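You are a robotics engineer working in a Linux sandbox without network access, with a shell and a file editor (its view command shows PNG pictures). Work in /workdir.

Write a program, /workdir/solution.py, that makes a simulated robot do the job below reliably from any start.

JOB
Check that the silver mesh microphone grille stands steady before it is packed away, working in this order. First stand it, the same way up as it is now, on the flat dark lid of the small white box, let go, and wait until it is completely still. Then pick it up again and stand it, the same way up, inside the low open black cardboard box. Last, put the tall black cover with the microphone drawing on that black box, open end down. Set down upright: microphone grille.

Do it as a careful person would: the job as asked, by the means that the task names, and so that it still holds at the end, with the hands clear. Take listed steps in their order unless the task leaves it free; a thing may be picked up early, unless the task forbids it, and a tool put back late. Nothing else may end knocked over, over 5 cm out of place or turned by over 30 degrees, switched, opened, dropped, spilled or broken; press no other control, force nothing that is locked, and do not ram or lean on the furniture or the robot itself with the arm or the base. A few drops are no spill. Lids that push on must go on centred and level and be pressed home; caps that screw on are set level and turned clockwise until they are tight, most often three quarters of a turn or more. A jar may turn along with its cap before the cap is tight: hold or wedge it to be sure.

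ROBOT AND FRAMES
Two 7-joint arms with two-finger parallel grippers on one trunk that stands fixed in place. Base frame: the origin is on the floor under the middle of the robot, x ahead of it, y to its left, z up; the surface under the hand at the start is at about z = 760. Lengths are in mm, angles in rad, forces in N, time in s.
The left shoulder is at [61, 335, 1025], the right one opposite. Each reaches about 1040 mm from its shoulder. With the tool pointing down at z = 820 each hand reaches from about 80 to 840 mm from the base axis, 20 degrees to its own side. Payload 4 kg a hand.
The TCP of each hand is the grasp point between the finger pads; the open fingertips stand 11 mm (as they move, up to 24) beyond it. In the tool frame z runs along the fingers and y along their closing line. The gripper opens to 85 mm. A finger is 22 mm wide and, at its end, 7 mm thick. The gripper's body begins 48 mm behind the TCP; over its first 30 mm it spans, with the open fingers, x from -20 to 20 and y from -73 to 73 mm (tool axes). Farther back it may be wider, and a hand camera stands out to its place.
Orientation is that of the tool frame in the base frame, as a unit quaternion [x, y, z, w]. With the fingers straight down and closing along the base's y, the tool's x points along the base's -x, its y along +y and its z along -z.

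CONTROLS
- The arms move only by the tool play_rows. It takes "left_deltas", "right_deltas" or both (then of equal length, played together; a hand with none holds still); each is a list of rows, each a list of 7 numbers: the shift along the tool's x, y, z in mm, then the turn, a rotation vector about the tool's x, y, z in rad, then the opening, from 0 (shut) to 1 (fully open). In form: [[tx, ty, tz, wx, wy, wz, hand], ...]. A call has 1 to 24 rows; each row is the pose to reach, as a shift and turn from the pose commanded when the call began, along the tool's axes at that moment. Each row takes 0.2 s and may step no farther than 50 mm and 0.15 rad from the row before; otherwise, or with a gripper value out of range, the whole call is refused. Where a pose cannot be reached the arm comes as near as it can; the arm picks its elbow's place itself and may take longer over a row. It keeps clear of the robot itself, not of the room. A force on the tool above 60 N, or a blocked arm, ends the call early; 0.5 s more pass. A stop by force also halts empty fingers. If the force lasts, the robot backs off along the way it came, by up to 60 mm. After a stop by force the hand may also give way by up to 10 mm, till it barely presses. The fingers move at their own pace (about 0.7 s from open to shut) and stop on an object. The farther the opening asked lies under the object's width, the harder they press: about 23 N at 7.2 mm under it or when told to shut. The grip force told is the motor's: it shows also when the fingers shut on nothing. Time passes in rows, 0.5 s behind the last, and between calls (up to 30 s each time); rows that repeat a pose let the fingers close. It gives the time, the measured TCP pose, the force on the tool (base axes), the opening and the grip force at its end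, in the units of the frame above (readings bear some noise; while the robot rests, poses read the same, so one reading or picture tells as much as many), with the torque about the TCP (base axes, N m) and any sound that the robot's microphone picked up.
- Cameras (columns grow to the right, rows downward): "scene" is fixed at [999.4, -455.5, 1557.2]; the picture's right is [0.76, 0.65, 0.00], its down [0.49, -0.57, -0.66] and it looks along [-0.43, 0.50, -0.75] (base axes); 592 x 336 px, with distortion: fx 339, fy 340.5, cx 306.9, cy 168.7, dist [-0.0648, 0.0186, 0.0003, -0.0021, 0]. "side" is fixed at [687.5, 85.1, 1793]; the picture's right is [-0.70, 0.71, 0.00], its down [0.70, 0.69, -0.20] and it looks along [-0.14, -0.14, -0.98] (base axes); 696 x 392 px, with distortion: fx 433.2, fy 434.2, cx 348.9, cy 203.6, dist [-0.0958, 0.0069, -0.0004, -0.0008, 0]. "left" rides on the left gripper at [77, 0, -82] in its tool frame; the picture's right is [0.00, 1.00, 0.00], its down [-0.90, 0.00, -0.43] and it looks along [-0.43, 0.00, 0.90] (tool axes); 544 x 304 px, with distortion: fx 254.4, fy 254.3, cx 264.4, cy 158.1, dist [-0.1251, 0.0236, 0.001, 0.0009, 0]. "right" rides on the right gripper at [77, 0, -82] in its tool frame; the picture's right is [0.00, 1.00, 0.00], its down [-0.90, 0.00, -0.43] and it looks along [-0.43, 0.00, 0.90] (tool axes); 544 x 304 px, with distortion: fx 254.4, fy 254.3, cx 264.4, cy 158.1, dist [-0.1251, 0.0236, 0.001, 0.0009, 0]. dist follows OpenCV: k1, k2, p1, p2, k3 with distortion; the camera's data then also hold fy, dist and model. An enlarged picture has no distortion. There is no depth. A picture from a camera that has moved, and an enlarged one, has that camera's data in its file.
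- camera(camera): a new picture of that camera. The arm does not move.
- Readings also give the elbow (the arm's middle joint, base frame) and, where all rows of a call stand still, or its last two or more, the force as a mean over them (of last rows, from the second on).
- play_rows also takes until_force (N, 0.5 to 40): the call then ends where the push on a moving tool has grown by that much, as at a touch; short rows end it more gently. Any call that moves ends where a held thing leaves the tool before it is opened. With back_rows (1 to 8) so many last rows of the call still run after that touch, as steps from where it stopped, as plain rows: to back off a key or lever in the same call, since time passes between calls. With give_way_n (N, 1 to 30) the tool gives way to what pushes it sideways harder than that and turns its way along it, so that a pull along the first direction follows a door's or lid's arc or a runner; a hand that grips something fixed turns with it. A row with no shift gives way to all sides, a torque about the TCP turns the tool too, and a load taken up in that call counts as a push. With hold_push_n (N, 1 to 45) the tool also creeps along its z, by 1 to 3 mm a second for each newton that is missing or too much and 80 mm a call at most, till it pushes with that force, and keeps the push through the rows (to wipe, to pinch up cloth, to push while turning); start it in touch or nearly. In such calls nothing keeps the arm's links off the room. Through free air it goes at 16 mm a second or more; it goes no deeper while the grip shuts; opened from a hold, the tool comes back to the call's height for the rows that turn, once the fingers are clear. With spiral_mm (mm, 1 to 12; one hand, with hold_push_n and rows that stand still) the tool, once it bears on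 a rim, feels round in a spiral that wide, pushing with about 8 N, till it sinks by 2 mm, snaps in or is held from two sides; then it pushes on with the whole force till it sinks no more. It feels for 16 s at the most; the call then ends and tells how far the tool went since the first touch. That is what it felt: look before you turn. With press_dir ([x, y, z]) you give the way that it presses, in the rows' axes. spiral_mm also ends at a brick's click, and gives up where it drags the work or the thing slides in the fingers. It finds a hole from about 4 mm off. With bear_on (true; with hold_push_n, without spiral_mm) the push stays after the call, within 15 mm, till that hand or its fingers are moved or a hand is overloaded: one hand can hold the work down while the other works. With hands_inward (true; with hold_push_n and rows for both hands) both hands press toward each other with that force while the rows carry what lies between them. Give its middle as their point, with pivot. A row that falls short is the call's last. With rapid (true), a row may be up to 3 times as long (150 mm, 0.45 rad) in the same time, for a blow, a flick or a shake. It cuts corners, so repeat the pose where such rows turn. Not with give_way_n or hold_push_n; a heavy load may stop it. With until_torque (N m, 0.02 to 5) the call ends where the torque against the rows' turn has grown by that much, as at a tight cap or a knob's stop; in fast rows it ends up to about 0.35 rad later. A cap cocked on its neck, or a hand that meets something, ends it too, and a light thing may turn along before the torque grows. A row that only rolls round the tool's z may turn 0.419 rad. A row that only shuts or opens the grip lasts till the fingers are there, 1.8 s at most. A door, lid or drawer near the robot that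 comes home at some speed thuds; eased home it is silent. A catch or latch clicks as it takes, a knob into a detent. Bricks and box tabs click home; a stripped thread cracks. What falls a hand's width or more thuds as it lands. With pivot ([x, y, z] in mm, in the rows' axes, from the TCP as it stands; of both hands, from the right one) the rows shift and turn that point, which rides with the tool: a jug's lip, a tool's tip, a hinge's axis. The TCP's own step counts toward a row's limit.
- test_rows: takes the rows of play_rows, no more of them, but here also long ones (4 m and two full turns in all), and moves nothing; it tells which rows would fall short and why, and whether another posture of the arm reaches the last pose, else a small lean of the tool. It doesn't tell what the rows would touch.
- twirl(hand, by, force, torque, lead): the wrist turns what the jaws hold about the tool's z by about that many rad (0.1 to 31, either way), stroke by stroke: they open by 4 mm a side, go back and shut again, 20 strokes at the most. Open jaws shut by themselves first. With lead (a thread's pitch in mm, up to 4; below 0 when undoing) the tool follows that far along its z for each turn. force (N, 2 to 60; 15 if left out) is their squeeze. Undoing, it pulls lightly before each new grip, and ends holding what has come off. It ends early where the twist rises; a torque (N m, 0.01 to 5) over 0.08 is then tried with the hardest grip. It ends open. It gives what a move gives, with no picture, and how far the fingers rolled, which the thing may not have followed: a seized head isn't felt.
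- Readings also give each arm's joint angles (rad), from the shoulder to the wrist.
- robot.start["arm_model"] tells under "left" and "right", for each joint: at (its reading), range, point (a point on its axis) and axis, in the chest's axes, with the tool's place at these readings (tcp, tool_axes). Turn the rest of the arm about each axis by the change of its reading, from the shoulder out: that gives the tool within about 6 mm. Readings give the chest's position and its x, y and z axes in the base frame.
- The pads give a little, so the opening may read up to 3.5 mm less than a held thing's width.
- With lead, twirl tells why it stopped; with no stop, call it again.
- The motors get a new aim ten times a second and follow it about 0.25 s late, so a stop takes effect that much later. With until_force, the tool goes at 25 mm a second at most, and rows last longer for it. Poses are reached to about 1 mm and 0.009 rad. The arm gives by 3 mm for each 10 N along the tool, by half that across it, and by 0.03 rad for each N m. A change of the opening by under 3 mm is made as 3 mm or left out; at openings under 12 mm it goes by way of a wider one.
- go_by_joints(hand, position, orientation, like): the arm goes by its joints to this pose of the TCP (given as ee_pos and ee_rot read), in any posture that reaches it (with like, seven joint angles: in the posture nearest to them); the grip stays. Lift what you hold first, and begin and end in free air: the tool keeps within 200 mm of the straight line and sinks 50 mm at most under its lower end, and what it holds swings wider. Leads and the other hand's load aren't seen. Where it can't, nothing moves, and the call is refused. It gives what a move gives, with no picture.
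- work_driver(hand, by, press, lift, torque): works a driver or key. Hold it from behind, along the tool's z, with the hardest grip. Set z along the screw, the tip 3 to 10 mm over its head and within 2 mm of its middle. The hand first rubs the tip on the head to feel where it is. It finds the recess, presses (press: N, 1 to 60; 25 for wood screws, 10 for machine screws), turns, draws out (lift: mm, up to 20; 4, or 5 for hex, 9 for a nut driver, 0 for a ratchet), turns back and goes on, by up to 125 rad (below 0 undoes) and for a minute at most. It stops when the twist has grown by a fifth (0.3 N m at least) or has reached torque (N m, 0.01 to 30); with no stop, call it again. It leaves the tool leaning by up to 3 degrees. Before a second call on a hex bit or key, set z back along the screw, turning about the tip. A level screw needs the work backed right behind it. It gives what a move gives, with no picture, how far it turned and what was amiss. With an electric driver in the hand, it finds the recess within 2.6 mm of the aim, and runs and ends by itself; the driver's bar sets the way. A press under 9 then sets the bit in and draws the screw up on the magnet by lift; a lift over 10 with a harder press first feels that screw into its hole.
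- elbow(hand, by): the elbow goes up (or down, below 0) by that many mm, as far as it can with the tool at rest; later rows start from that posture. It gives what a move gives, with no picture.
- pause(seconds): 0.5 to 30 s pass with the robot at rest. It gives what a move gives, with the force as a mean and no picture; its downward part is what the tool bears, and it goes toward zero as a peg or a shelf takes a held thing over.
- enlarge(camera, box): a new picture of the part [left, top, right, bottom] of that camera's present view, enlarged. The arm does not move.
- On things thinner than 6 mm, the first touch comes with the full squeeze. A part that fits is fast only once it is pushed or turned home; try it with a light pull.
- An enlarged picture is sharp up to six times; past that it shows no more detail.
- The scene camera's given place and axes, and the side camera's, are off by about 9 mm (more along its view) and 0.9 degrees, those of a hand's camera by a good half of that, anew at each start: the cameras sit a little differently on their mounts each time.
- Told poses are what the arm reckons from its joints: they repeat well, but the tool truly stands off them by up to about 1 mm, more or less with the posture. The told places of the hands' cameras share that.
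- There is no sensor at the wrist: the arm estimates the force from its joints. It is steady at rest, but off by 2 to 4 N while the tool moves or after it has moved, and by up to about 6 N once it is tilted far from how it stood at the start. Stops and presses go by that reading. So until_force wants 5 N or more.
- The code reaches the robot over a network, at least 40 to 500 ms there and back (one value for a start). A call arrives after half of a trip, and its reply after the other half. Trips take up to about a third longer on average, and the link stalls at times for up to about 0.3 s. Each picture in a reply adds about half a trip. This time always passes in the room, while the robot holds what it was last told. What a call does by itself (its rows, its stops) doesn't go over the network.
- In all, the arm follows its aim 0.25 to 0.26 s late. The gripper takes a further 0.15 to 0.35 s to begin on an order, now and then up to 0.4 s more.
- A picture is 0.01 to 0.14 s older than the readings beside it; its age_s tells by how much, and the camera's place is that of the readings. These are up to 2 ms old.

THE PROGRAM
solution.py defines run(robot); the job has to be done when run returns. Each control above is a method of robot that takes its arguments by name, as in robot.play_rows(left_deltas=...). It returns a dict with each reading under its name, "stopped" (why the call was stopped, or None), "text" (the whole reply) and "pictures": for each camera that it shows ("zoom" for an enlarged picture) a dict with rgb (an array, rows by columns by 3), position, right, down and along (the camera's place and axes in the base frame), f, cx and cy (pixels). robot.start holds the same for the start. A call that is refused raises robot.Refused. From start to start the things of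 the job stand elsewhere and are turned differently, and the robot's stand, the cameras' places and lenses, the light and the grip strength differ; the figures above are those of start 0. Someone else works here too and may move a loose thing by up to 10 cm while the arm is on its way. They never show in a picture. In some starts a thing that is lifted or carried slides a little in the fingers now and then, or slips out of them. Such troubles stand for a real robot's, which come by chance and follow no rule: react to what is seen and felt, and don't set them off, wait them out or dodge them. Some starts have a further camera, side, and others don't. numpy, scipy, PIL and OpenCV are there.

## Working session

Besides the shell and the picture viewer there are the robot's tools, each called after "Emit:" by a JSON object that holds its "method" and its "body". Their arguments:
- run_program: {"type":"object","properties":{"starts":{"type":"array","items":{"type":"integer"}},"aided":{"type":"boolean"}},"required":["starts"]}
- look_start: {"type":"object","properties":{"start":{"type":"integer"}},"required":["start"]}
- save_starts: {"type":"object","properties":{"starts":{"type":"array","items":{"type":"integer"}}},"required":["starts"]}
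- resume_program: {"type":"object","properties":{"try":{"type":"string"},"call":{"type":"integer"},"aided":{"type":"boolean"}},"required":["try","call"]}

Start 0 reads:
time_s: 0.0
left_ee_pos: [438.2, 139.1, 1126.2]
left_ee_rot: [0.0, 1.0, 0.0, 0.002]
left_ft_force: [0.0, 0.0, 0.0]
left_wrist_torque: [0.0, 0.0, 0.0]
left_grip_width: 85.1
left_grasp_force: 0.1
left_joint angles: [0.157, 0.293, -0.443, 1.285, 0.126, 1.588, 2.56]
left_elbow: [178.9, 317.1, 1427.9]
right_ee_pos: [424.1, -177.8, 1139.0]
right_ee_rot: [-0.001, 1.0, 0.001, 0.001]
right_ft_force: [0.0, 0.0, 0.0]
right_wrist_torque: [0.0, 0.0, 0.0]
right_grip_width: 85.1
right_grasp_force: 0.0
right_joint angles: [-0.077, 0.243, -0.634, 1.33, 0.143, 1.613, 2.608]
right_elbow: [157.3, -344.1, 1433.8]
chest position: [-0.1, 0.1, 1024.7]
chest axes: [[1.0, -0.0002, 0.0], [0.0002, 1.0, 0.0], [0.0, 0.0, 1.0]]
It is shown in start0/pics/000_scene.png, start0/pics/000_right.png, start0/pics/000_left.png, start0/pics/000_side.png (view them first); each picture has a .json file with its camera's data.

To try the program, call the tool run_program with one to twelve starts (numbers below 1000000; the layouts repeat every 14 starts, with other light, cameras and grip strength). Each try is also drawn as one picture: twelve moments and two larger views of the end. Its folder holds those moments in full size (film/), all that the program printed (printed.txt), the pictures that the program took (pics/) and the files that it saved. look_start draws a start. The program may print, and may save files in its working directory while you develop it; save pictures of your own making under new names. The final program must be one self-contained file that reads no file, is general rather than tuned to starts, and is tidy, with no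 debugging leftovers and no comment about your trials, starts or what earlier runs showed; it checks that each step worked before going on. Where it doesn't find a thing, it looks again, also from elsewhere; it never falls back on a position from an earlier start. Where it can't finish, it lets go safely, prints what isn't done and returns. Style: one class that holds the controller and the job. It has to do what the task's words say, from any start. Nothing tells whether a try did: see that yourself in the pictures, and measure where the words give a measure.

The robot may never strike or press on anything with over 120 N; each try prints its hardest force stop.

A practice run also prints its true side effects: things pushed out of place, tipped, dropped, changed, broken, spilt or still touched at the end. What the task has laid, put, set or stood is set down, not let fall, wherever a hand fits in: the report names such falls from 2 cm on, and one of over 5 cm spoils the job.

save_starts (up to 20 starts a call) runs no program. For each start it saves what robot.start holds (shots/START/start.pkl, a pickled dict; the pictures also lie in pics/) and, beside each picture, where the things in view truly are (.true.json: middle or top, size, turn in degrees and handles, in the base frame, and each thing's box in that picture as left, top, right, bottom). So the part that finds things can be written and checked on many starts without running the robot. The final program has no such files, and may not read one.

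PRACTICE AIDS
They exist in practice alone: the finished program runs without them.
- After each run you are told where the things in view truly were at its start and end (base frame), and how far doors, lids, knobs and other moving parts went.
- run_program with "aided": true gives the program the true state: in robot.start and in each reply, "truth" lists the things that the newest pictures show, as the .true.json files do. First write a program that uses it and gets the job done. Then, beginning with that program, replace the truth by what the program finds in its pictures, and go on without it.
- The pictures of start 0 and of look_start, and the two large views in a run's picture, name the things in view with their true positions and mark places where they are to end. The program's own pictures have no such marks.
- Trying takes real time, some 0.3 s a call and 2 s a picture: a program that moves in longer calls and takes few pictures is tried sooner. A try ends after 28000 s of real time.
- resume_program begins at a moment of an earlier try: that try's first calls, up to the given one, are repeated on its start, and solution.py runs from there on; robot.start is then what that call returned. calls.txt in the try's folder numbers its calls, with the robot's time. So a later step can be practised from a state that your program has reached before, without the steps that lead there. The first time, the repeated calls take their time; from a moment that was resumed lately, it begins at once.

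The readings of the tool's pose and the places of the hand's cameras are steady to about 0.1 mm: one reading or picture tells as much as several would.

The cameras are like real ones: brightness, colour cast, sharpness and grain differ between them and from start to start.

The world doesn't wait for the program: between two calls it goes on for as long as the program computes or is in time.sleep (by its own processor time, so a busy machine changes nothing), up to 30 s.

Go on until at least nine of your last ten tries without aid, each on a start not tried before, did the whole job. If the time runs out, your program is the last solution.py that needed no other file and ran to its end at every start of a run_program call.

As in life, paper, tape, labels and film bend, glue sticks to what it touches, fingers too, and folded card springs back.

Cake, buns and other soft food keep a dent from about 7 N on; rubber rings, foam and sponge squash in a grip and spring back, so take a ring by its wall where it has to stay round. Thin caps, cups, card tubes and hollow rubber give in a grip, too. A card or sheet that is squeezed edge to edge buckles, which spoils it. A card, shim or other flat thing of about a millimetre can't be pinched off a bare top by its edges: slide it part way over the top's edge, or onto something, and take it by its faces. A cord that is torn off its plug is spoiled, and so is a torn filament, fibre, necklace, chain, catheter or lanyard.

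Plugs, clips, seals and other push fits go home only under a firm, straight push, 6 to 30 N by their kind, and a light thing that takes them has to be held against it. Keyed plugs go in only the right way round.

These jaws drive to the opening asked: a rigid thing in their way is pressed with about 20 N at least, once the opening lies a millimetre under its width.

```bash
cd /workdir; ls -laR . | head -50; for f in start0/pics/*.json; do echo $f; cat $f; echo; done
```

```text
.:
total 16
drwxr-xr-x  4 agent agent 4096 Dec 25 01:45 .
drwxr-xr-x 22 root  root  4096 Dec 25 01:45 ..
drwxr-xr-x  2 agent agent 4096 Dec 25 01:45 pics
drwxr-xr-x  3 agent agent 4096 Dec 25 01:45 start0

./pics:
total 8
drwxr-xr-x 2 agent agent 4096 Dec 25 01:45 .
drwxr-xr-x 4 agent agent 4096 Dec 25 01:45 ..

./start0:
total 12
drwxr-xr-x 3 agent agent 4096 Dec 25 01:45 .
drwxr-xr-x 4 agent agent 4096 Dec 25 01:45 ..
drwxr-xr-x 2 agent agent 4096 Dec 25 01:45 pics

./start0/pics:
total 1200
drwxr-xr-x 2 agent agent   4096 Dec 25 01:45 .
drwxr-xr-x 3 agent agent   4096 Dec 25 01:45 ..
-rw-r--r-- 1 agent agent    270 Jan  1  1970 000_left.json
-rw-r--r-- 1 agent agent 242778 Jan  1  1970 000_left.png
-rw-r--r-- 1 agent agent    271 Jan  1  1970 000_right.json
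-rw-r--r-- 1 agent agent 258037 Jan  1  1970 000_right.png
-rw-r--r-- 1 agent agent    274 Jan  1  1970 000_scene.json
-rw-r--r-- 1 agent agent 301345 Jan  1  1970 000_scene.png
-rw-r--r-- 1 agent agent    272 Jan  1  1970 000_side.json
-rw-r--r-- 1 agent agent 396273 Jan  1  1970 000_side.png
start0/pics/000_left.json
{"position": [361.4, 139.2, 1207.1], "right": [-0.0013, 1.0, -0.0013], "down": [0.9019, 0.0017, 0.432], "along": [0.432, -0.0006, -0.9019], "f": 254.4, "cx": 264.4, "cy": 158.1, "fy": 254.3, "dist": [-0.1251, 0.0236, 0.001, 0.0009, 0], "model": "radial", "age_s": 0.036}
start0/pics/000_right.json
{"position": [347.6, -179.5, 1221.6], "right": [-0.0024, 1.0, 0.0012], "down": [0.9022, 0.0017, 0.4314], "along": [0.4314, 0.0021, -0.9022], "f": 254.4, "cx": 264.4, "cy": 158.1, "fy": 254.3, "dist": [-0.1251, 0.0236, 0.001, 0.0009, 0], "model": "radial", "age_s": 0.025}
start0/pics/000_scene.json
{"position": [999.4, -455.5, 1557.2], "right": [0.7637, 0.6456, 0.0], "down": [0.4851, -0.5738, -0.6599], "along": [-0.426, 0.5039, -0.7514], "f": 339.0, "cx": 306.9, "cy": 168.7, "fy": 340.5, "dist": [-0.0648, 0.0186, 0.0003, -0.0021, 0], "model": "radial", "age_s": 0.024}
start0/pics/000_side.json
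{"position": [687.5, 85.1, 1793.0], "right": [-0.6998, 0.7144, 0.0], "down": [0.7, 0.6857, -0.1996], "along": [-0.1426, -0.1397, -0.9799], "f": 433.2, "cx": 348.9, "cy": 203.6, "fy": 434.2, "dist": [-0.0958, 0.0069, -0.0004, -0.0008, 0], "model": "radial", "age_s": 0.039}
```

View /workdir/start0/pics/000_scene.png

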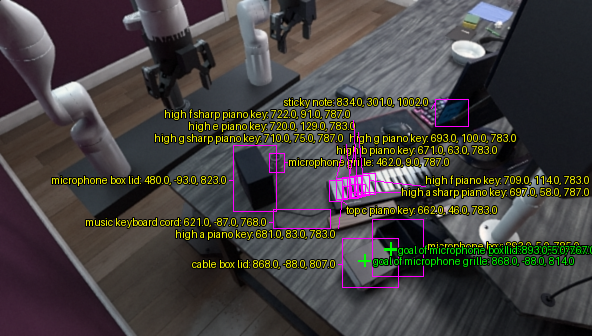

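View /workdir/start0/pics/000_side.png

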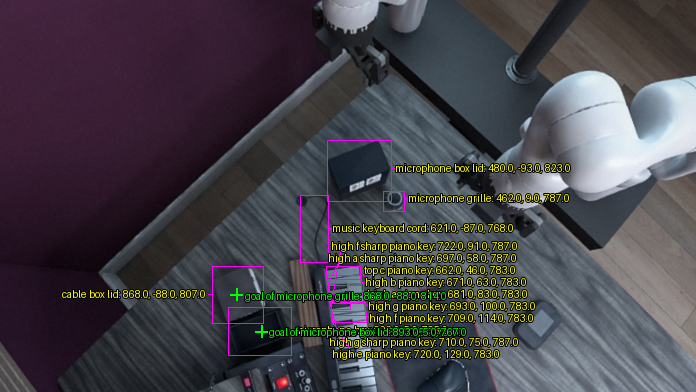

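View /workdir/start0/pics/000_left.png

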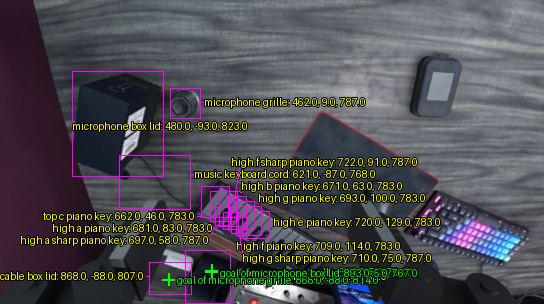

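View /workdir/start0/pics/000_right.png

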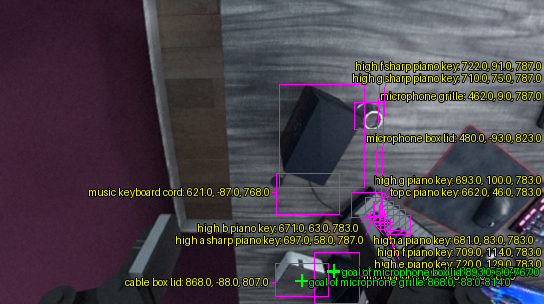

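Emit:
{"method": "save_starts", "body": {"starts": [0,1,2,3,4,5,6,7,8,9,10,11,12,13]}}

```text
shots/0: start.pkl, pics/000_scene.true.json, pics/000_right.true.json, pics/000_left.true.json, pics/000_side.true.json
shots/1: start.pkl, pics/000_scene.true.json, pics/000_right.true.json, pics/000_left.true.json, pics/000_side.true.json
shots/2: start.pkl, pics/000_scene.true.json, pics/000_right.true.json, pics/000_left.true.json, pics/000_side.true.json
shots/3: start.pkl, pics/000_scene.true.json, pics/000_right.true.json, pics/000_left.true.json, pics/000_side.true.json
shots/4: start.pkl, pics/000_scene.true.json, pics/000_right.true.json, pics/000_left.true.json, pics/000_side.true.json
shots/5: start.pkl, pics/000_scene.true.json, pics/000_right.true.json, pics/000_left.true.json, pics/000_side.true.json
shots/6: start.pkl, pics/000_scene.true.json, pics/000_right.true.json, pics/000_left.true.json, pics/000_side.true.json
shots/7: start.pkl, pics/000_scene.true.json, pics/000_right.true.json, pics/000_left.true.json, pics/000_side.true.json
shots/8: start.pkl, pics/000_scene.true.json, pics/000_right.true.json, pics/000_left.true.json, pics/000_side.true.json
shots/9: start.pkl, pics/000_scene.true.json, pics/000_right.true.json, pics/000_left.true.json, pics/000_side.true.json
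shots/10: start.pkl, pics/000_scene.true.json, pics/000_right.true.json, pics/000_left.true.json, pics/000_side.true.json
shots/11: start.pkl, pics/000_scene.true.json, pics/000_right.true.json, pics/000_left.true.json, pics/000_side.true.json
shots/12: start.pkl, pics/000_scene.true.json, pics/000_right.true.json, pics/000_left.true.json, pics/000_side.true.json
shots/13: start.pkl, pics/000_scene.true.json, pics/000_right.true.json, pics/000_left.true.json, pics/000_side.true.json
```

```bash
cd /workdir; ls shots/0/pics; cat shots/0/pics/000_scene.true.json; echo; python3 -c "
import pickle
d=pickle.load(open('shots/0/start.pkl','rb'))
for k,v in d.items():
    if k=='pictures':
        for c,p in v.items():
            print(c,{a:(b.shape if a=='rgb' else b) for a,b in p.items()})
    else: print(k,repr(v))
"; nproc; free -g; python3 -V; pip list 2>/dev/null
```

```text
000_left.json
000_left.png
000_left.true.json
000_right.json
000_right.png
000_right.true.json
000_scene.json
000_scene.png
000_scene.true.json
000_side.json
000_side.png
000_side.true.json
{"time_s": 0.0, "things": [{"name": "microphone grille", "centre": [462.0, 9.0, 787.0], "size": [48.0, 46.0, 55.0], "yaw": -81.0, "tilt": 0, "foot_top_z": [760.0, 815.0], "box": [269, 153, 284, 172]}, {"name": "cable box lid", "centre": [868.0, -88.0, 807.0], "size": [102.0, 87.0, 8.0], "yaw": -112.0, "tilt": 0, "foot_top_z": [803.0, 811.0], "box": [342, 238, 398, 287]}, {"name": "microphone box", "top": [893.0, 5.0, 764.0], "size": [54.0, 100.0], "yaw": -115.0}, {"name": "microphone box lid", "centre": [480.0, -93.0, 823.0], "size": [71.0, 122.0, 126.0], "yaw": -113.0, "tilt": 0, "foot_top_z": [760.0, 886.0], "box": [233, 145, 276, 211]}, {"name": "microphone box", "centre": [893.0, 5.0, 785.0], "size": [70.0, 120.0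, 50.0], "yaw": -115.0, "tilt": 0, "foot_top_z": [760.0, 810.0], "box": [372, 219, 423, 276]}, {"name": "top c piano key", "centre": [662.0, 46.0, 783.0], "handles": [[645.0, 58.0, 786.0]], "moves": "turns", "axis": [-0.59, -0.8, 0.0], "pivot": [700.0, 18.0, 782.0], "now": -0.0, "shut_open": [0.0, 4.0], "box": [329, 180, 342, 201]}, {"name": "high b piano key", "centre": [671.0, 63.0, 783.0], "handles": [[658.0, 75.0, 786.0]], "moves": "turns", "axis": [-0.59, -0.8, 0.0], "pivot": [712.0, 34.0, 782.0], "now": -0.0, "shut_open": [0.0, 4.0], "box": [336, 178, 347, 199]}, {"name": "high a piano key", "centre": [681.0, 83.0, 783.0], "handles": [[670.0, 91.0, 786.0]], "moves": "turns", "axis": [-0.59, -0.8, 0.0], "pivot": [725.0, 51.0, 782.0], "now": -0.0, "shut_open": [0.0, 4.0], "box": [342, 177, 354, 198]}, {"name": "high g piano key", "centre": [693.0, 100.0, 783.0], "handles": [[682.0, 108.0, 786.0]], "moves": "turns", "axis": [-0.59, -0.8, 0.0], "pivot": [737.0, 67.0, 782.0], "now": -0.0, "shut_open": [0.0, 4.0], "box": [349, 176, 361, 197]}, {"name": "music keyboard cord", "centre": [621.0, -87.0, 768.0], "corners": [[688.0, -14.0, 775.0], [688.0, -14.0, 775.0], [572.0, -118.0, 766.0], [615.0, -150.0, 771.0]], "top_z": 780.0, "box": [273, 209, 330, 228]}, {"name": "high a sharp piano key", "centre": [697.0, 58.0, 787.0], "handles": [[690.0, 63.0, 793.0]], "moves": "turns", "axis": [-0.59, -0.8, 0.0], "pivot": [718.0, 43.0, 782.0], "now": -0.0, "shut_open": [0.0, 4.0], "box": [343, 186, 351, 198]}, {"name": "high f piano key", "centre": [709.0, 114.0, 783.0], "handles": [[694.0, 124.0, 786.0]], "moves": "turns", "axis": [-0.59, -0.8, 0.0], "pivot": [749.0, 84.0, 782.0], "now": -0.0, "shut_open": [0.0, 4.0], "box": [355, 175, 369, 195]}, {"name": "high g sharp piano key",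 "centre": [710.0, 75.0, 787.0], "handles": [[703.0, 80.0, 793.0]], "moves": "turns", "axis": [-0.59, -0.8, 0.0], "pivot": [731.0, 59.0, 782.0], "now": -0.0, "shut_open": [0.0, 4.0], "box": [350, 184, 358, 198]}, {"name": "high e piano key", "centre": [720.0, 129.0, 783.0], "handles": [[706.0, 141.0, 786.0]], "moves": "turns", "axis": [-0.59, -0.8, 0.0], "pivot": [761.0, 100.0, 782.0], "now": -0.0, "shut_open": [0.0, 4.0], "box": [362, 173, 375, 194]}, {"name": "high f sharp piano key", "centre": [722.0, 91.0, 787.0], "handles": [[715.0, 96.0, 793.0]], "moves": "turns", "axis": [-0.59, -0.8, 0.0], "pivot": [743.0, 76.0, 782.0], "now": -0.0, "shut_open": [0.0, 4.0], "box": [357, 184, 365, 196]}, {"name": "sticky note", "centre": [834.0, 301.0, 1002.0], "size": [76.0, 70.0, 0.0], "yaw": -112.0, "tilt": 97, "foot_top_z": [965.0, 1039.0], "box": [435, 99, 468, 126]}]}
stopped None
text 'time_s: 0.0\nleft_ee_pos: [438.2, 139.1, 1126.2]\nleft_ee_rot: [0.0, 1.0, 0.0, 0.002]\nleft_ft_force: [0.0, 0.0, 0.0]\nleft_wrist_torque: [0.0, 0.0, 0.0]\nleft_grip_width: 85.1\nleft_grasp_force: 0.1\nleft_joint angles: [0.157, 0.293, -0.443, 1.285, 0.126, 1.588, 2.56]\nleft_elbow: [178.9, 317.1, 1427.9]\nright_ee_pos: [424.1, -177.8, 1139.0]\nright_ee_rot: [-0.001, 1.0, 0.001, 0.001]\nright_ft_force: [0.0, 0.0, 0.0]\nright_wrist_torque: [0.0, 0.0, 0.0]\nright_grip_width: 85.1\nright_grasp_force: 0.0\nright_joint angles: [-0.077, 0.243, -0.634, 1.33, 0.143, 1.613, 2.608]\nright_elbow: [157.3, -344.1, 1433.8]\nchest position: [-0.1, 0.1, 1024.7]\nchest axes: [[1.0, -0.0002, 0.0], [0.0002, 1.0, 0.0], [0.0, 0.0, 1.0]]'
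time_s 0.0
left_ee_pos [438.2, 139.1, 1126.2]
left_ee_rot [0.0, 1.0, 0.0, 0.002]
left_ft_force [0.0, 0.0, 0.0]
left_wrist_torque [0.0, 0.0, 0.0]
left_grip_width 85.1
left_grasp_force 0.1
left_joint angles [0.157, 0.293, -0.443, 1.285, 0.126, 1.588, 2.56]
left_elbow [178.9, 317.1, 1427.9]
right_ee_pos [424.1, -177.8, 1139.0]
right_ee_rot [-0.001, 1.0, 0.001, 0.001]
right_ft_force [0.0, 0.0, 0.0]
right_wrist_torque [0.0, 0.0, 0.0]
right_grip_width 85.1
right_grasp_force 0.0
right_joint angles [-0.077, 0.243, -0.634, 1.33, 0.143, 1.613, 2.608]
right_elbow [157.3, -344.1, 1433.8]
chest position [-0.1, 0.1, 1024.7]
chest axes [[1.0, -0.0002, 0.0], [0.0002, 1.0, 0.0], [0.0, 0.0, 1.0]]
scene {'position': array([ 999.4, -455.5, 1557.2]), 'right': array([0.7637, 0.6456, 0.    ]), 'down': array([ 0.4851, -0.5738, -0.6599]), 'along': array([-0.426 ,  0.5039, -0.7514]), 'f': 339.0, 'cx': 306.9, 'cy': 168.7, 'fy': 340.5, 'dist': array([-0.0648,  0.0186,  0.0003, -0.0021,  0.    ]), 'model': 'radial', 'age_s': 0.024, 'rgb': (336, 592, 3)}
right {'position': array([ 347.6, -179.5, 1221.6]), 'right': array([-0.0024,  1.    ,  0.0012]), 'down': array([0.9022, 0.0017, 0.4314]), 'along': array([ 0.4314,  0.0021, -0.9022]), 'f': 254.4, 'cx': 264.4, 'cy': 158.1, 'fy': 254.3, 'dist': array([-0.1251,  0.0236,  0.001 ,  0.0009,  0.    ]), 'model': 'radial', 'age_s': 0.025, 'rgb': (304, 544, 3)}
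left {'position': array([ 361.4,  139.2, 1207.1]), 'right': array([-0.0013,  1.    , -0.0013]), 'down': array([0.9019, 0.0017, 0.432 ]), 'along': array([ 4.320e-01, -6.000e-04, -9.019e-01]), 'f': 254.4, 'cx': 264.4, 'cy': 158.1, 'fy': 254.3, 'dist': array([-0.1251,  0.0236,  0.001 ,  0.0009,  0.    ]), 'model': 'radial', 'age_s': 0.036, 'rgb': (304, 544, 3)}
side {'position': array([ 687.5,   85.1, 1793. ]), 'right': array([-0.6998,  0.7144,  0.    ]), 'down': array([ 0.7   ,  0.6857, -0.1996]), 'along': array([-0.1426, -0.1397, -0.9799]), 'f': 433.2, 'cx': 348.9, 'cy': 203.6, 'fy': 434.2, 'dist': array([-0.0958,  0.0069, -0.0004, -0.0008,  0.    ]), 'model': 'radial', 'age_s': 0.039, 'rgb': (392, 696, 3)}
arm_model {'left': {'at': [0.15708, 0.29322, -0.44349, 1.28386, 0.12566, 1.58895, 2.56022], 'range': [[-3.05433, 3.05433], [-2.19911, 2.19911], [-3.05433, 3.05433], [0.03491, 2.53073], [-3.05433, 3.05433], [-2.04204, 2.04204], [-3.05433, 3.05433]], 'point': [[60.0, 330.0, -128.4], [60.8, 335.3, 0.0], [121.9, 332.1, 201.4], [178.5, 317.3, 403.6], [349.1, 197.6, 408.7], [437.6, 139.3, 410.8], [437.9, 139.1, 243.4]], 'axis': [[0.0, 0.0, -1.0], [0.1565, 0.9877, 0.0], [0.2855, -0.0452, 0.9573], [0.547, 0.8279, -0.124], [0.8356, -0.549, 0.0205], [0.5491, 0.8358, 0.0014], [0.0027, -0.0002, -1.0]], 'slides': [False, False, False, False, False, False, False], 'tcp': [438.3, 139.1, 101.3], 'tool_axes': [[-1.0, -0.0002, -0.0027], [-0.0002, 1.0, -0.0002], [0.0027, -0.0002, -1.0]]}, 'right': {'at': [-0.07749, 0.24295, -0.63321, 1.32942, 0.14224, 1.61199, 2.6077], 'range': [[-3.05433, 3.05433], [-2.19911, 2.19911], [-3.05433, 3.05433], [0.03491, 2.53073], [-3.05433, 3.05433], [-2.04204, 2.04204], [-3.05433, 3.05433]], 'point': [[60.0, -330.0, -128.4], [59.6, -335.4, 0.0], [109.6, -345.6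, 204.2], [156.8, -344.2, 409.3], [332.6, -232.6, 419.3], [423.6, -178.4, 423.9], [423.8, -178.0, 256.5]], 'axis': [[0.0, 0.0, 1.0], [0.0775, 0.997, 0.0], [-0.2399, 0.0186, -0.9706], [-0.5101, 0.8483, 0.1424], [-0.8594, -0.5095, -0.0436], [-0.51, 0.8602, 0.0007], [-0.0018, -0.0019, 1.0]], 'slides': [False, False, False, False, False, False, False], 'tcp': [424.0, -177.7, 114.4], 'tool_axes': [[-1.0, -0.0012, -0.0018], [-0.0012, 1.0, 0.0019], [0.0018, 0.0019, -1.0]]}}
2
               total        used        free      shared  buff/cache   available
Mem:               3           0           3           0           0           3
Swap:              0           0           0
Python 3.13.15
```

```bash
cd /workdir; python3 -c "
import json,glob,pickle
for s in range(14):
    seen={}
    for f in glob.glob(f'shots/{s}/pics/*.true.json'):
        for t in json.load(open(f))['things']:
            if 'piano' in t['name']: continue
            seen[(t['name'],'top' in t)]=t
    d=pickle.load(open(f'shots/{s}/start.pkl','rb'))
    print('---',s, d['left_ee_pos'],d['right_ee_pos'],d['chest position'], {c:p['position'].tolist() for c,p in d['pictures'].items() if c in('scene','side')})
    for k,t in sorted(seen.items()):
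        print('  ',{a:b for a,b in t.items() if a not in('box','corners')})
"; python3 -c "
import numpy,scipy,cv2,PIL;print(numpy.__version__,scipy.__version__,cv2.__version__,PIL.__version__)
import matplotlib"
```

```text
--- 0 [438.2, 139.1, 1126.2] [424.1, -177.8, 1139.0] [-0.1, 0.1, 1024.7] {'scene': [999.4, -455.5, 1557.2], 'side': [687.5, 85.1, 1793.0]}
   {'name': 'cable box lid', 'centre': [868.0, -88.0, 807.0], 'size': [102.0, 87.0, 8.0], 'yaw': -112.0, 'tilt': 0, 'foot_top_z': [803.0, 811.0]}
   {'name': 'microphone box', 'centre': [893.0, 5.0, 785.0], 'size': [70.0, 120.0, 50.0], 'yaw': -115.0, 'tilt': 0, 'foot_top_z': [760.0, 810.0]}
   {'name': 'microphone box', 'top': [893.0, 5.0, 764.0], 'size': [54.0, 100.0], 'yaw': -115.0}
   {'name': 'microphone box lid', 'centre': [480.0, -93.0, 823.0], 'size': [71.0, 122.0, 126.0], 'yaw': -113.0, 'tilt': 0, 'foot_top_z': [760.0, 886.0]}
   {'name': 'microphone grille', 'centre': [462.0, 9.0, 787.0], 'size': [48.0, 46.0, 55.0], 'yaw': -81.0, 'tilt': 0, 'foot_top_z': [760.0, 815.0]}
   {'name': 'music keyboard cord', 'centre': [621.0, -87.0, 768.0], 'top_z': 780.0}
   {'name': 'sticky note', 'centre': [834.0, 301.0, 1002.0], 'size': [76.0, 70.0, 0.0], 'yaw': -112.0, 'tilt': 97, 'foot_top_z': [965.0, 1039.0]}
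--- 1 [452.4, 82.1, 1106.8] [413.8, -200.5, 1138.2] [0.1, 0.1, 1024.9] {'scene': [950.5, -440.4, 1697.6], 'side': [783.5, -17.6, 2190.4]}
   {'name': 'cable box lid', 'centre': [868.0, -138.0, 807.0], 'size': [102.0, 87.0, 8.0], 'yaw': -112.0, 'tilt': 0, 'foot_top_z': [803.0, 811.0]}
   {'name': 'microphone box', 'centre': [893.0, -45.0, 785.0], 'size': [70.0, 120.0, 50.0], 'yaw': -115.0, 'tilt': 0, 'foot_top_z': [760.0, 810.0]}
   {'name': 'microphone box', 'top': [893.0, -45.0, 764.0], 'size': [54.0, 100.0], 'yaw': -115.0}
   {'name': 'microphone box lid', 'centre': [488.0, -244.0, 823.0], 'size': [71.0, 122.0, 126.0], 'yaw': -22.0, 'tilt': 0, 'foot_top_z': [760.0, 886.0]}
   {'name': 'microphone grille', 'centre': [332.0, 6.0, 787.0], 'size': [48.0, 46.0, 55.0], 'yaw': 163.0, 'tilt': 0, 'foot_top_z': [760.0, 815.0]}
   {'name': 'music keyboard cord', 'centre': [621.0, -137.0, 768.0], 'top_z': 780.0}
--- 2 [430.1, 163.3, 1132.4] [439.4, -132.8, 1051.6] [0.1, 0.1, 1024.9] {'scene': [189.3, 703.7, 1573.3], 'side': [633.0, 274.5, 1868.9]}
   {'name': 'cable box lid', 'centre': [868.0, -88.0, 807.0], 'size': [102.0, 87.0, 8.0], 'yaw': -112.0, 'tilt': 0, 'foot_top_z': [803.0, 811.0]}
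   {'name': 'microphone box', 'centre': [893.0, 5.0, 785.0], 'size': [70.0, 120.0, 50.0], 'yaw': -115.0, 'tilt': 0, 'foot_top_z': [760.0, 810.0]}
   {'name': 'microphone box', 'top': [893.0, 5.0, 764.0], 'size': [54.0, 100.0], 'yaw': -115.0}
   {'name': 'microphone box lid', 'centre': [496.0, -96.0, 823.0], 'size': [71.0, 122.0, 126.0], 'yaw': 71.0, 'tilt': 0, 'foot_top_z': [760.0, 886.0]}
   {'name': 'microphone grille', 'centre': [247.0, 193.0, 787.0], 'size': [48.0, 46.0, 55.0], 'yaw': 7.0, 'tilt': 0, 'foot_top_z': [760.0, 815.0]}
   {'name': 'music keyboard cord', 'centre': [621.0, -87.0, 768.0], 'top_z': 780.0}
   {'name': 'sticky note', 'centre': [834.0, 301.0, 1002.0], 'size': [76.0, 70.0, 0.0], 'yaw': -112.0, 'tilt': 97, 'foot_top_z': [965.0, 1039.0]}
--- 3 [441.0, 130.2, 1047.4] [470.6, -271.4, 1038.4] [-0.0, -0.1, 1024.7] {'scene': [826.2, -502.8, 1640.1], 'side': [465.3, -74.3, 2139.4]}
   {'name': 'cable box lid', 'centre': [868.0, -88.0, 807.0], 'size': [102.0, 87.0, 8.0], 'yaw': -112.0, 'tilt': 0, 'foot_top_z': [803.0, 811.0]}
   {'name': 'microphone box', 'centre': [893.0, 5.0, 785.0], 'size': [70.0, 120.0, 50.0], 'yaw': -115.0, 'tilt': 0, 'foot_top_z': [760.0, 810.0]}
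   {'name': 'microphone box', 'top': [893.0, 5.0, 764.0], 'size': [54.0, 100.0], 'yaw': -115.0}
   {'name': 'microphone box lid', 'centre': [483.0, -177.0, 823.0], 'size': [71.0, 122.0, 126.0], 'yaw': 164.0, 'tilt': 0, 'foot_top_z': [760.0, 886.0]}
   {'name': 'microphone grille', 'centre': [526.0, 42.0, 787.0], 'size': [48.0, 46.0, 55.0], 'yaw': -144.0, 'tilt': 0, 'foot_top_z': [760.0, 815.0]}
   {'name': 'music keyboard cord', 'centre': [621.0, -87.0, 768.0], 'top_z': 780.0}
--- 4 [438.3, 139.1, 1125.4] [461.3, -288.6, 1091.7] [-0.1, -0.1, 1024.7] {'scene': [629.2, 660.5, 1516.2], 'side': [825.6, -128.6, 1842.7]}
   {'name': 'cable box lid', 'centre': [918.0, -138.0, 807.0], 'size': [102.0, 87.0, 8.0], 'yaw': -112.0, 'tilt': 0, 'foot_top_z': [803.0, 811.0]}
   {'name': 'earphone case', 'centre': [480.0, 400.0, 766.0], 'size': [74.0, 108.0, 12.0], 'yaw': -90.0, 'tilt': 0, 'foot_top_z': [760.0, 772.0]}
   {'name': 'earphone case lid', 'centre': [480.0, 400.0, 779.0], 'handles': [[422.0, 400.0, 774.0]], 'moves': 'turns', 'axis': [0.0, 1.0, 0.0], 'pivot': [535.0, 400.0, 772.0], 'now': -0.0, 'shut_open': [0.0, 120.0]}
   {'name': 'microphone box', 'centre': [943.0, -45.0, 785.0], 'size': [70.0, 120.0, 50.0], 'yaw': -115.0, 'tilt': 0, 'foot_top_z': [760.0, 810.0]}
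   {'name': 'microphone box', 'top': [943.0, -45.0, 764.0], 'size': [54.0, 100.0], 'yaw': -115.0}
   {'name': 'microphone box lid', 'centre': [543.0, -155.0, 823.0], 'size': [71.0, 122.0, 126.0], 'yaw': 66.0, 'tilt': 0, 'foot_top_z': [760.0, 886.0]}
   {'name': 'microphone grille', 'centre': [356.0, 57.0, 787.0], 'size': [48.0, 46.0, 55.0], 'yaw': -65.0, 'tilt': 0, 'foot_top_z': [760.0, 815.0]}
   {'name': 'music keyboard cord', 'centre': [671.0, -137.0, 768.0], 'top_z': 780.0}
--- 5 [438.8, 137.3, 1062.3] [489.6, -236.5, 1041.8] [0.0, -0.0, 1024.8] {'scene': [1203.5, -197.1, 1561.0], 'side': [304.6, 65.3, 1865.6]}
   {'name': 'cable box lid', 'centre': [868.0, -88.0, 807.0], 'size': [102.0, 87.0, 8.0], 'yaw': -112.0, 'tilt': 0, 'foot_top_z': [803.0, 811.0]}
   {'name': 'microphone box', 'centre': [893.0, 5.0, 785.0], 'size': [70.0, 120.0, 50.0], 'yaw': -115.0, 'tilt': 0, 'foot_top_z': [760.0, 810.0]}
   {'name': 'microphone box', 'top': [893.0, 5.0, 764.0], 'size': [54.0, 100.0], 'yaw': -115.0}
   {'name': 'microphone box lid', 'centre': [474.0, -152.0, 823.0], 'size': [71.0, 122.0, 126.0], 'yaw': 165.0, 'tilt': 0, 'foot_top_z': [760.0, 886.0]}
   {'name': 'microphone grille', 'centre': [298.0, 124.0, 787.0], 'size': [48.0, 46.0, 55.0], 'yaw': 59.0, 'tilt': 0, 'foot_top_z': [760.0, 815.0]}
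   {'name': 'music keyboard cord', 'centre': [621.0, -87.0, 768.0], 'top_z': 780.0}
--- 6 [444.2, 117.9, 1089.3] [436.3, -323.3, 1110.3] [-0.1, 0.0, 1024.9] {'scene': [188.3, 563.0, 1469.9], 'side': [812.2, -95.6, 1814.8]}
   {'name': 'cable box lid', 'centre': [868.0, -138.0, 807.0], 'size': [102.0, 87.0, 8.0], 'yaw': -112.0, 'tilt': 0, 'foot_top_z': [803.0, 811.0]}
   {'name': 'earphone case lid', 'centre': [430.0, 400.0, 779.0], 'handles': [[372.0, 400.0, 774.0]], 'moves': 'turns', 'axis': [0.0, 1.0, 0.0], 'pivot': [485.0, 400.0, 772.0], 'now': -0.0, 'shut_open': [0.0, 120.0]}
   {'name': 'microphone box', 'centre': [893.0, -45.0, 785.0], 'size': [70.0, 120.0, 50.0], 'yaw': -115.0, 'tilt': 0, 'foot_top_z': [760.0, 810.0]}
   {'name': 'microphone box', 'top': [893.0, -45.0, 764.0], 'size': [54.0, 100.0], 'yaw': -115.0}
   {'name': 'microphone box lid', 'centre': [471.0, -168.0, 823.0], 'size': [71.0, 122.0, 126.0], 'yaw': 78.0, 'tilt': 0, 'foot_top_z': [760.0, 886.0]}
   {'name': 'microphone grille', 'centre': [333.0, -107.0, 787.0], 'size': [48.0, 46.0, 55.0], 'yaw': -171.0, 'tilt': 0, 'foot_top_z': [760.0, 815.0]}
--- 7 [424.4, 177.2, 1123.2] [431.8, -157.1, 1100.2] [-0.1, -0.0, 1024.8] {'scene': [514.7, 673.9, 1472.4], 'side': [749.1, 2.3, 1787.0]}
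   {'name': 'cable box lid', 'centre': [868.0, -87.0, 807.0], 'size': [102.0, 87.0, 8.0], 'yaw': -112.0, 'tilt': 0, 'foot_top_z': [803.0, 811.0]}
   {'name': 'earphone case lid', 'centre': [430.0, 450.0, 779.0], 'handles': [[372.0, 450.0, 774.0]], 'moves': 'turns', 'axis': [0.0, 1.0, 0.0], 'pivot': [485.0, 450.0, 772.0], 'now': -0.0, 'shut_open': [0.0, 120.0]}
   {'name': 'microphone box', 'centre': [893.0, 5.0, 785.0], 'size': [70.0, 120.0, 50.0], 'yaw': -115.0, 'tilt': 0, 'foot_top_z': [760.0, 810.0]}
   {'name': 'microphone box', 'top': [893.0, 5.0, 764.0], 'size': [54.0, 100.0], 'yaw': -115.0}
   {'name': 'microphone box lid', 'centre': [478.0, -66.0, 823.0], 'size': [71.0, 122.0, 126.0], 'yaw': -152.0, 'tilt': 0, 'foot_top_z': [760.0, 886.0]}
   {'name': 'microphone grille', 'centre': [483.0, 86.0, 787.0], 'size': [48.0, 46.0, 55.0], 'yaw': -92.0, 'tilt': 0, 'foot_top_z': [760.0, 815.0]}
   {'name': 'music keyboard cord', 'centre': [621.0, -87.0, 768.0], 'top_z': 780.0}
   {'name': 'sticky note', 'centre': [834.0, 302.0, 1002.0], 'size': [76.0, 70.0, 0.0], 'yaw': -112.0, 'tilt': 97, 'foot_top_z': [965.0, 1039.0]}
--- 8 [413.4, 201.7, 1125.1] [425.8, -173.7, 1077.6] [0.0, 0.1, 1024.8] {'scene': [437.7, 734.7, 1543.0], 'side': [920.2, -50.2, 1793.3]}
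   {'name': 'cable box lid', 'centre': [918.0, -38.0, 807.0], 'size': [102.0, 87.0, 8.0], 'yaw': -112.0, 'tilt': 0, 'foot_top_z': [803.0, 811.0]}
   {'name': 'microphone box', 'centre': [943.0, 55.0, 785.0], 'size': [70.0, 120.0, 50.0], 'yaw': -115.0, 'tilt': 0, 'foot_top_z': [760.0, 810.0]}
   {'name': 'microphone box', 'top': [943.0, 55.0, 764.0], 'size': [54.0, 100.0], 'yaw': -115.0}
   {'name': 'microphone box lid', 'centre': [550.0, 43.0, 823.0], 'size': [71.0, 122.0, 126.0], 'yaw': 99.0, 'tilt': 0, 'foot_top_z': [760.0, 886.0]}
   {'name': 'microphone grille', 'centre': [427.0, 273.0, 787.0], 'size': [48.0, 46.0, 55.0], 'yaw': 162.0, 'tilt': 0, 'foot_top_z': [760.0, 815.0]}
   {'name': 'music keyboard cord', 'centre': [671.0, -37.0, 768.0], 'top_z': 780.0}
--- 9 [425.1, 175.4, 1135.2] [512.8, -181.3, 1048.6] [0.0, 0.0, 1024.8] {'scene': [976.9, -312.9, 1675.5], 'side': [782.5, 395.7, 2105.5]}
   {'name': 'cable box lid', 'centre': [868.0, -88.0, 807.0], 'size': [102.0, 87.0, 8.0], 'yaw': -112.0, 'tilt': 0, 'foot_top_z': [803.0, 811.0]}
   {'name': 'microphone box', 'centre': [893.0, 5.0, 785.0], 'size': [70.0, 120.0, 50.0], 'yaw': -115.0, 'tilt': 0, 'foot_top_z': [760.0, 810.0]}
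   {'name': 'microphone box', 'top': [893.0, 5.0, 764.0], 'size': [54.0, 100.0], 'yaw': -115.0}
   {'name': 'microphone box lid', 'centre': [473.0, -135.0, 823.0], 'size': [71.0, 122.0, 126.0], 'yaw': 152.0, 'tilt': 0, 'foot_top_z': [760.0, 886.0]}
   {'name': 'microphone grille', 'centre': [411.0, 166.0, 787.0], 'size': [48.0, 46.0, 55.0], 'yaw': 38.0, 'tilt': 0, 'foot_top_z': [760.0, 815.0]}
   {'name': 'music keyboard cord', 'centre': [621.0, -87.0, 768.0], 'top_z': 780.0}
   {'name': 'sticky note', 'centre': [834.0, 301.0, 1002.0], 'size': [76.0, 70.0, 0.0], 'yaw': -112.0, 'tilt': 97, 'foot_top_z': [965.0, 1039.0]}
   {'name': 'wooden palm rest', 'centre': [773.0, 31.0, 770.0], 'size': [200.0, 42.0, 21.0], 'yaw': -124.0, 'tilt': 0, 'foot_top_z': [760.0, 781.0]}
--- 10 [438.2, 138.8, 1130.2] [459.8, -290.1, 1049.5] [0.1, -0.1, 1024.8] {'scene': [917.5, -542.4, 1628.8], 'side': [509.9, -16.8, 1851.8]}
   {'name': 'cable box lid', 'centre': [868.0, -138.0, 807.0], 'size': [102.0, 87.0, 8.0], 'yaw': -112.0, 'tilt': 0, 'foot_top_z': [803.0, 811.0]}
   {'name': 'earphone case lid', 'centre': [430.0, 400.0, 779.0], 'handles': [[372.0, 400.0, 774.0]], 'moves': 'turns', 'axis': [0.0, 1.0, 0.0], 'pivot': [485.0, 400.0, 772.0], 'now': -0.0, 'shut_open': [0.0, 120.0]}
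   {'name': 'microphone box', 'centre': [893.0, -45.0, 785.0], 'size': [70.0, 120.0, 50.0], 'yaw': -115.0, 'tilt': 0, 'foot_top_z': [760.0, 810.0]}
   {'name': 'microphone box', 'top': [893.0, -45.0, 764.0], 'size': [54.0, 100.0], 'yaw': -115.0}
   {'name': 'microphone box lid', 'centre': [485.0, -84.0, 823.0], 'size': [71.0, 122.0, 126.0], 'yaw': -8.0, 'tilt': 0, 'foot_top_z': [760.0, 886.0]}
   {'name': 'microphone grille', 'centre': [384.0, 81.0, 787.0], 'size': [48.0, 46.0, 55.0], 'yaw': 144.0, 'tilt': 0, 'foot_top_z': [760.0, 815.0]}
   {'name': 'music keyboard cord', 'centre': [621.0, -137.0, 768.0], 'top_z': 780.0}
   {'name': 'sticky note', 'centre': [834.0, 251.0, 1002.0], 'size': [76.0, 70.0, 0.0], 'yaw': -112.0, 'tilt': 97, 'foot_top_z': [965.0, 1039.0]}
--- 11 [437.5, 141.6, 1119.8] [485.8, -243.8, 1061.2] [-0.1, -0.1, 1024.9] {'scene': [282.2, 561.4, 1504.5], 'side': [836.7, 91.9, 1769.3]}
   {'name': 'cable box lid', 'centre': [868.0, -88.0, 807.0], 'size': [102.0, 87.0, 8.0], 'yaw': -112.0, 'tilt': 0, 'foot_top_z': [803.0, 811.0]}
   {'name': 'microphone box', 'centre': [893.0, 5.0, 785.0], 'size': [70.0, 120.0, 50.0], 'yaw': -115.0, 'tilt': 0, 'foot_top_z': [760.0, 810.0]}
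   {'name': 'microphone box', 'top': [893.0, 5.0, 764.0], 'size': [54.0, 100.0], 'yaw': -115.0}
   {'name': 'microphone box lid', 'centre': [515.0, -15.0, 823.0], 'size': [71.0, 122.0, 126.0], 'yaw': -19.0, 'tilt': 0, 'foot_top_z': [760.0, 886.0]}
   {'name': 'microphone grille', 'centre': [416.0, 24.0, 787.0], 'size': [48.0, 46.0, 55.0], 'yaw': 146.0, 'tilt': 0, 'foot_top_z': [760.0, 815.0]}
   {'name': 'music keyboard cord', 'centre': [621.0, -87.0, 768.0], 'top_z': 780.0}
   {'name': 'sticky note', 'centre': [834.0, 301.0, 1002.0], 'size': [76.0, 70.0, 0.0], 'yaw': -112.0, 'tilt': 97, 'foot_top_z': [965.0, 1039.0]}
--- 12 [487.9, 238.3, 1039.7] [422.4, -181.9, 1122.6] [0.1, -0.1, 1024.9] {'scene': [288.2, 726.2, 1468.4], 'side': [671.4, 86.5, 1843.0]}
   {'name': 'cable box lid', 'centre': [868.0, -38.0, 807.0], 'size': [102.0, 87.0, 8.0], 'yaw': -112.0, 'tilt': 0, 'foot_top_z': [803.0, 811.0]}
   {'name': 'microphone box', 'centre': [893.0, 55.0, 785.0], 'size': [70.0, 120.0, 50.0], 'yaw': -115.0, 'tilt': 0, 'foot_top_z': [760.0, 810.0]}
   {'name': 'microphone box', 'top': [893.0, 55.0, 764.0], 'size': [54.0, 100.0], 'yaw': -115.0}
   {'name': 'microphone box lid', 'centre': [482.0, -70.0, 823.0], 'size': [71.0, 122.0, 126.0], 'yaw': 139.0, 'tilt': 0, 'foot_top_z': [760.0, 886.0]}
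   {'name': 'microphone grille', 'centre': [351.0, 171.0, 787.0], 'size': [48.0, 46.0, 55.0], 'yaw': -150.0, 'tilt': 0, 'foot_top_z': [760.0, 815.0]}
   {'name': 'mouse pad', 'centre': [653.0, 384.0, 761.0], 'size': [320.0, 226.0, 3.0], 'yaw': -118.0, 'tilt': 0, 'foot_top_z': [760.0, 763.0]}
--- 13 [430.1, 162.5, 1103.6] [474.1, -266.2, 1067.0] [0.1, 0.1, 1024.9] {'scene': [999.8, -304.9, 1697.5], 'side': [210.3, 89.8, 1828.4]}
   {'name': 'cable box lid', 'centre': [868.0, -138.0, 807.0], 'size': [102.0, 87.0, 8.0], 'yaw': -112.0, 'tilt': 0, 'foot_top_z': [803.0, 811.0]}
   {'name': 'earphone case', 'centre': [430.0, 400.0, 766.0], 'size': [74.0, 108.0, 12.0], 'yaw': -90.0, 'tilt': 0, 'foot_top_z': [760.0, 772.0]}
   {'name': 'earphone case lid', 'centre': [430.0, 400.0, 779.0], 'handles': [[372.0, 400.0, 774.0]], 'moves': 'turns', 'axis': [0.0, 1.0, 0.0], 'pivot': [485.0, 400.0, 772.0], 'now': -0.0, 'shut_open': [0.0, 120.0]}
   {'name': 'microphone box', 'centre': [893.0, -45.0, 785.0], 'size': [70.0, 120.0, 50.0], 'yaw': -115.0, 'tilt': 0, 'foot_top_z': [760.0, 810.0]}
   {'name': 'microphone box', 'top': [893.0, -45.0, 764.0], 'size': [54.0, 100.0], 'yaw': -115.0}
   {'name': 'microphone box lid', 'centre': [478.0, -126.0, 823.0], 'size': [71.0, 122.0, 126.0], 'yaw': -1.0, 'tilt': 0, 'foot_top_z': [760.0, 886.0]}
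   {'name': 'microphone grille', 'centre': [285.0, -6.0, 787.0], 'size': [48.0, 46.0, 55.0], 'yaw': -7.0, 'tilt': 0, 'foot_top_z': [760.0, 815.0]}
   {'name': 'mouse pad', 'centre': [653.0, 284.0, 761.0], 'size': [320.0, 226.0, 3.0], 'yaw': -118.0, 'tilt': 0, 'foot_top_z': [760.0, 763.0]}
   {'name': 'music keyboard cord', 'centre': [621.0, -137.0, 768.0], 'top_z': 780.0}
   {'name': 'sticky note', 'centre': [834.0, 251.0, 1002.0], 'size': [76.0, 70.0, 0.0], 'yaw': -112.0, 'tilt': 97, 'foot_top_z': [965.0, 1039.0]}
2.3.5 1.16.1 4.12.0 12.3.0Traceback (most recent call last):
  File "<string>", line 3, in <module>
    import matplotlib
ModuleNotFoundError: No module named 'matplotlib'
```

```bash
cd /workdir; mkdir -p v; cat > mont.py <<'E'
import cv2,numpy as np,pickle,sys
def mont(ims,cols,path,scale=1):
    h=max(i.shape[0] for i in ims);w=max(i.shape[1] for i in ims)
    rows=(len(ims)+cols-1)//cols
    M=np.zeros((rows*h,cols*w,3),np.uint8)
    for k,i in enumerate(ims):
        r,c=divmod(k,cols);M[r*h:r*h+i.shape[0],c*w:c*w+i.shape[1]]=i
    if scale!=1:M=cv2.resize(M,None,fx=scale,fy=scale,interpolation=cv2.INTER_CUBIC)
    cv2.imwrite(path,M[:,:,::-1])
if __name__=='__main__':
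    for cam in('scene','right','left'):
        ims=[pickle.load(open(f'shots/{s}/start.pkl','rb'))['pictures'][cam]['rgb'] for s in range(14)]
        mont(ims,3,f'v/all_{cam}.png')
E
python3 mont.py
```

```text
(no output)
```

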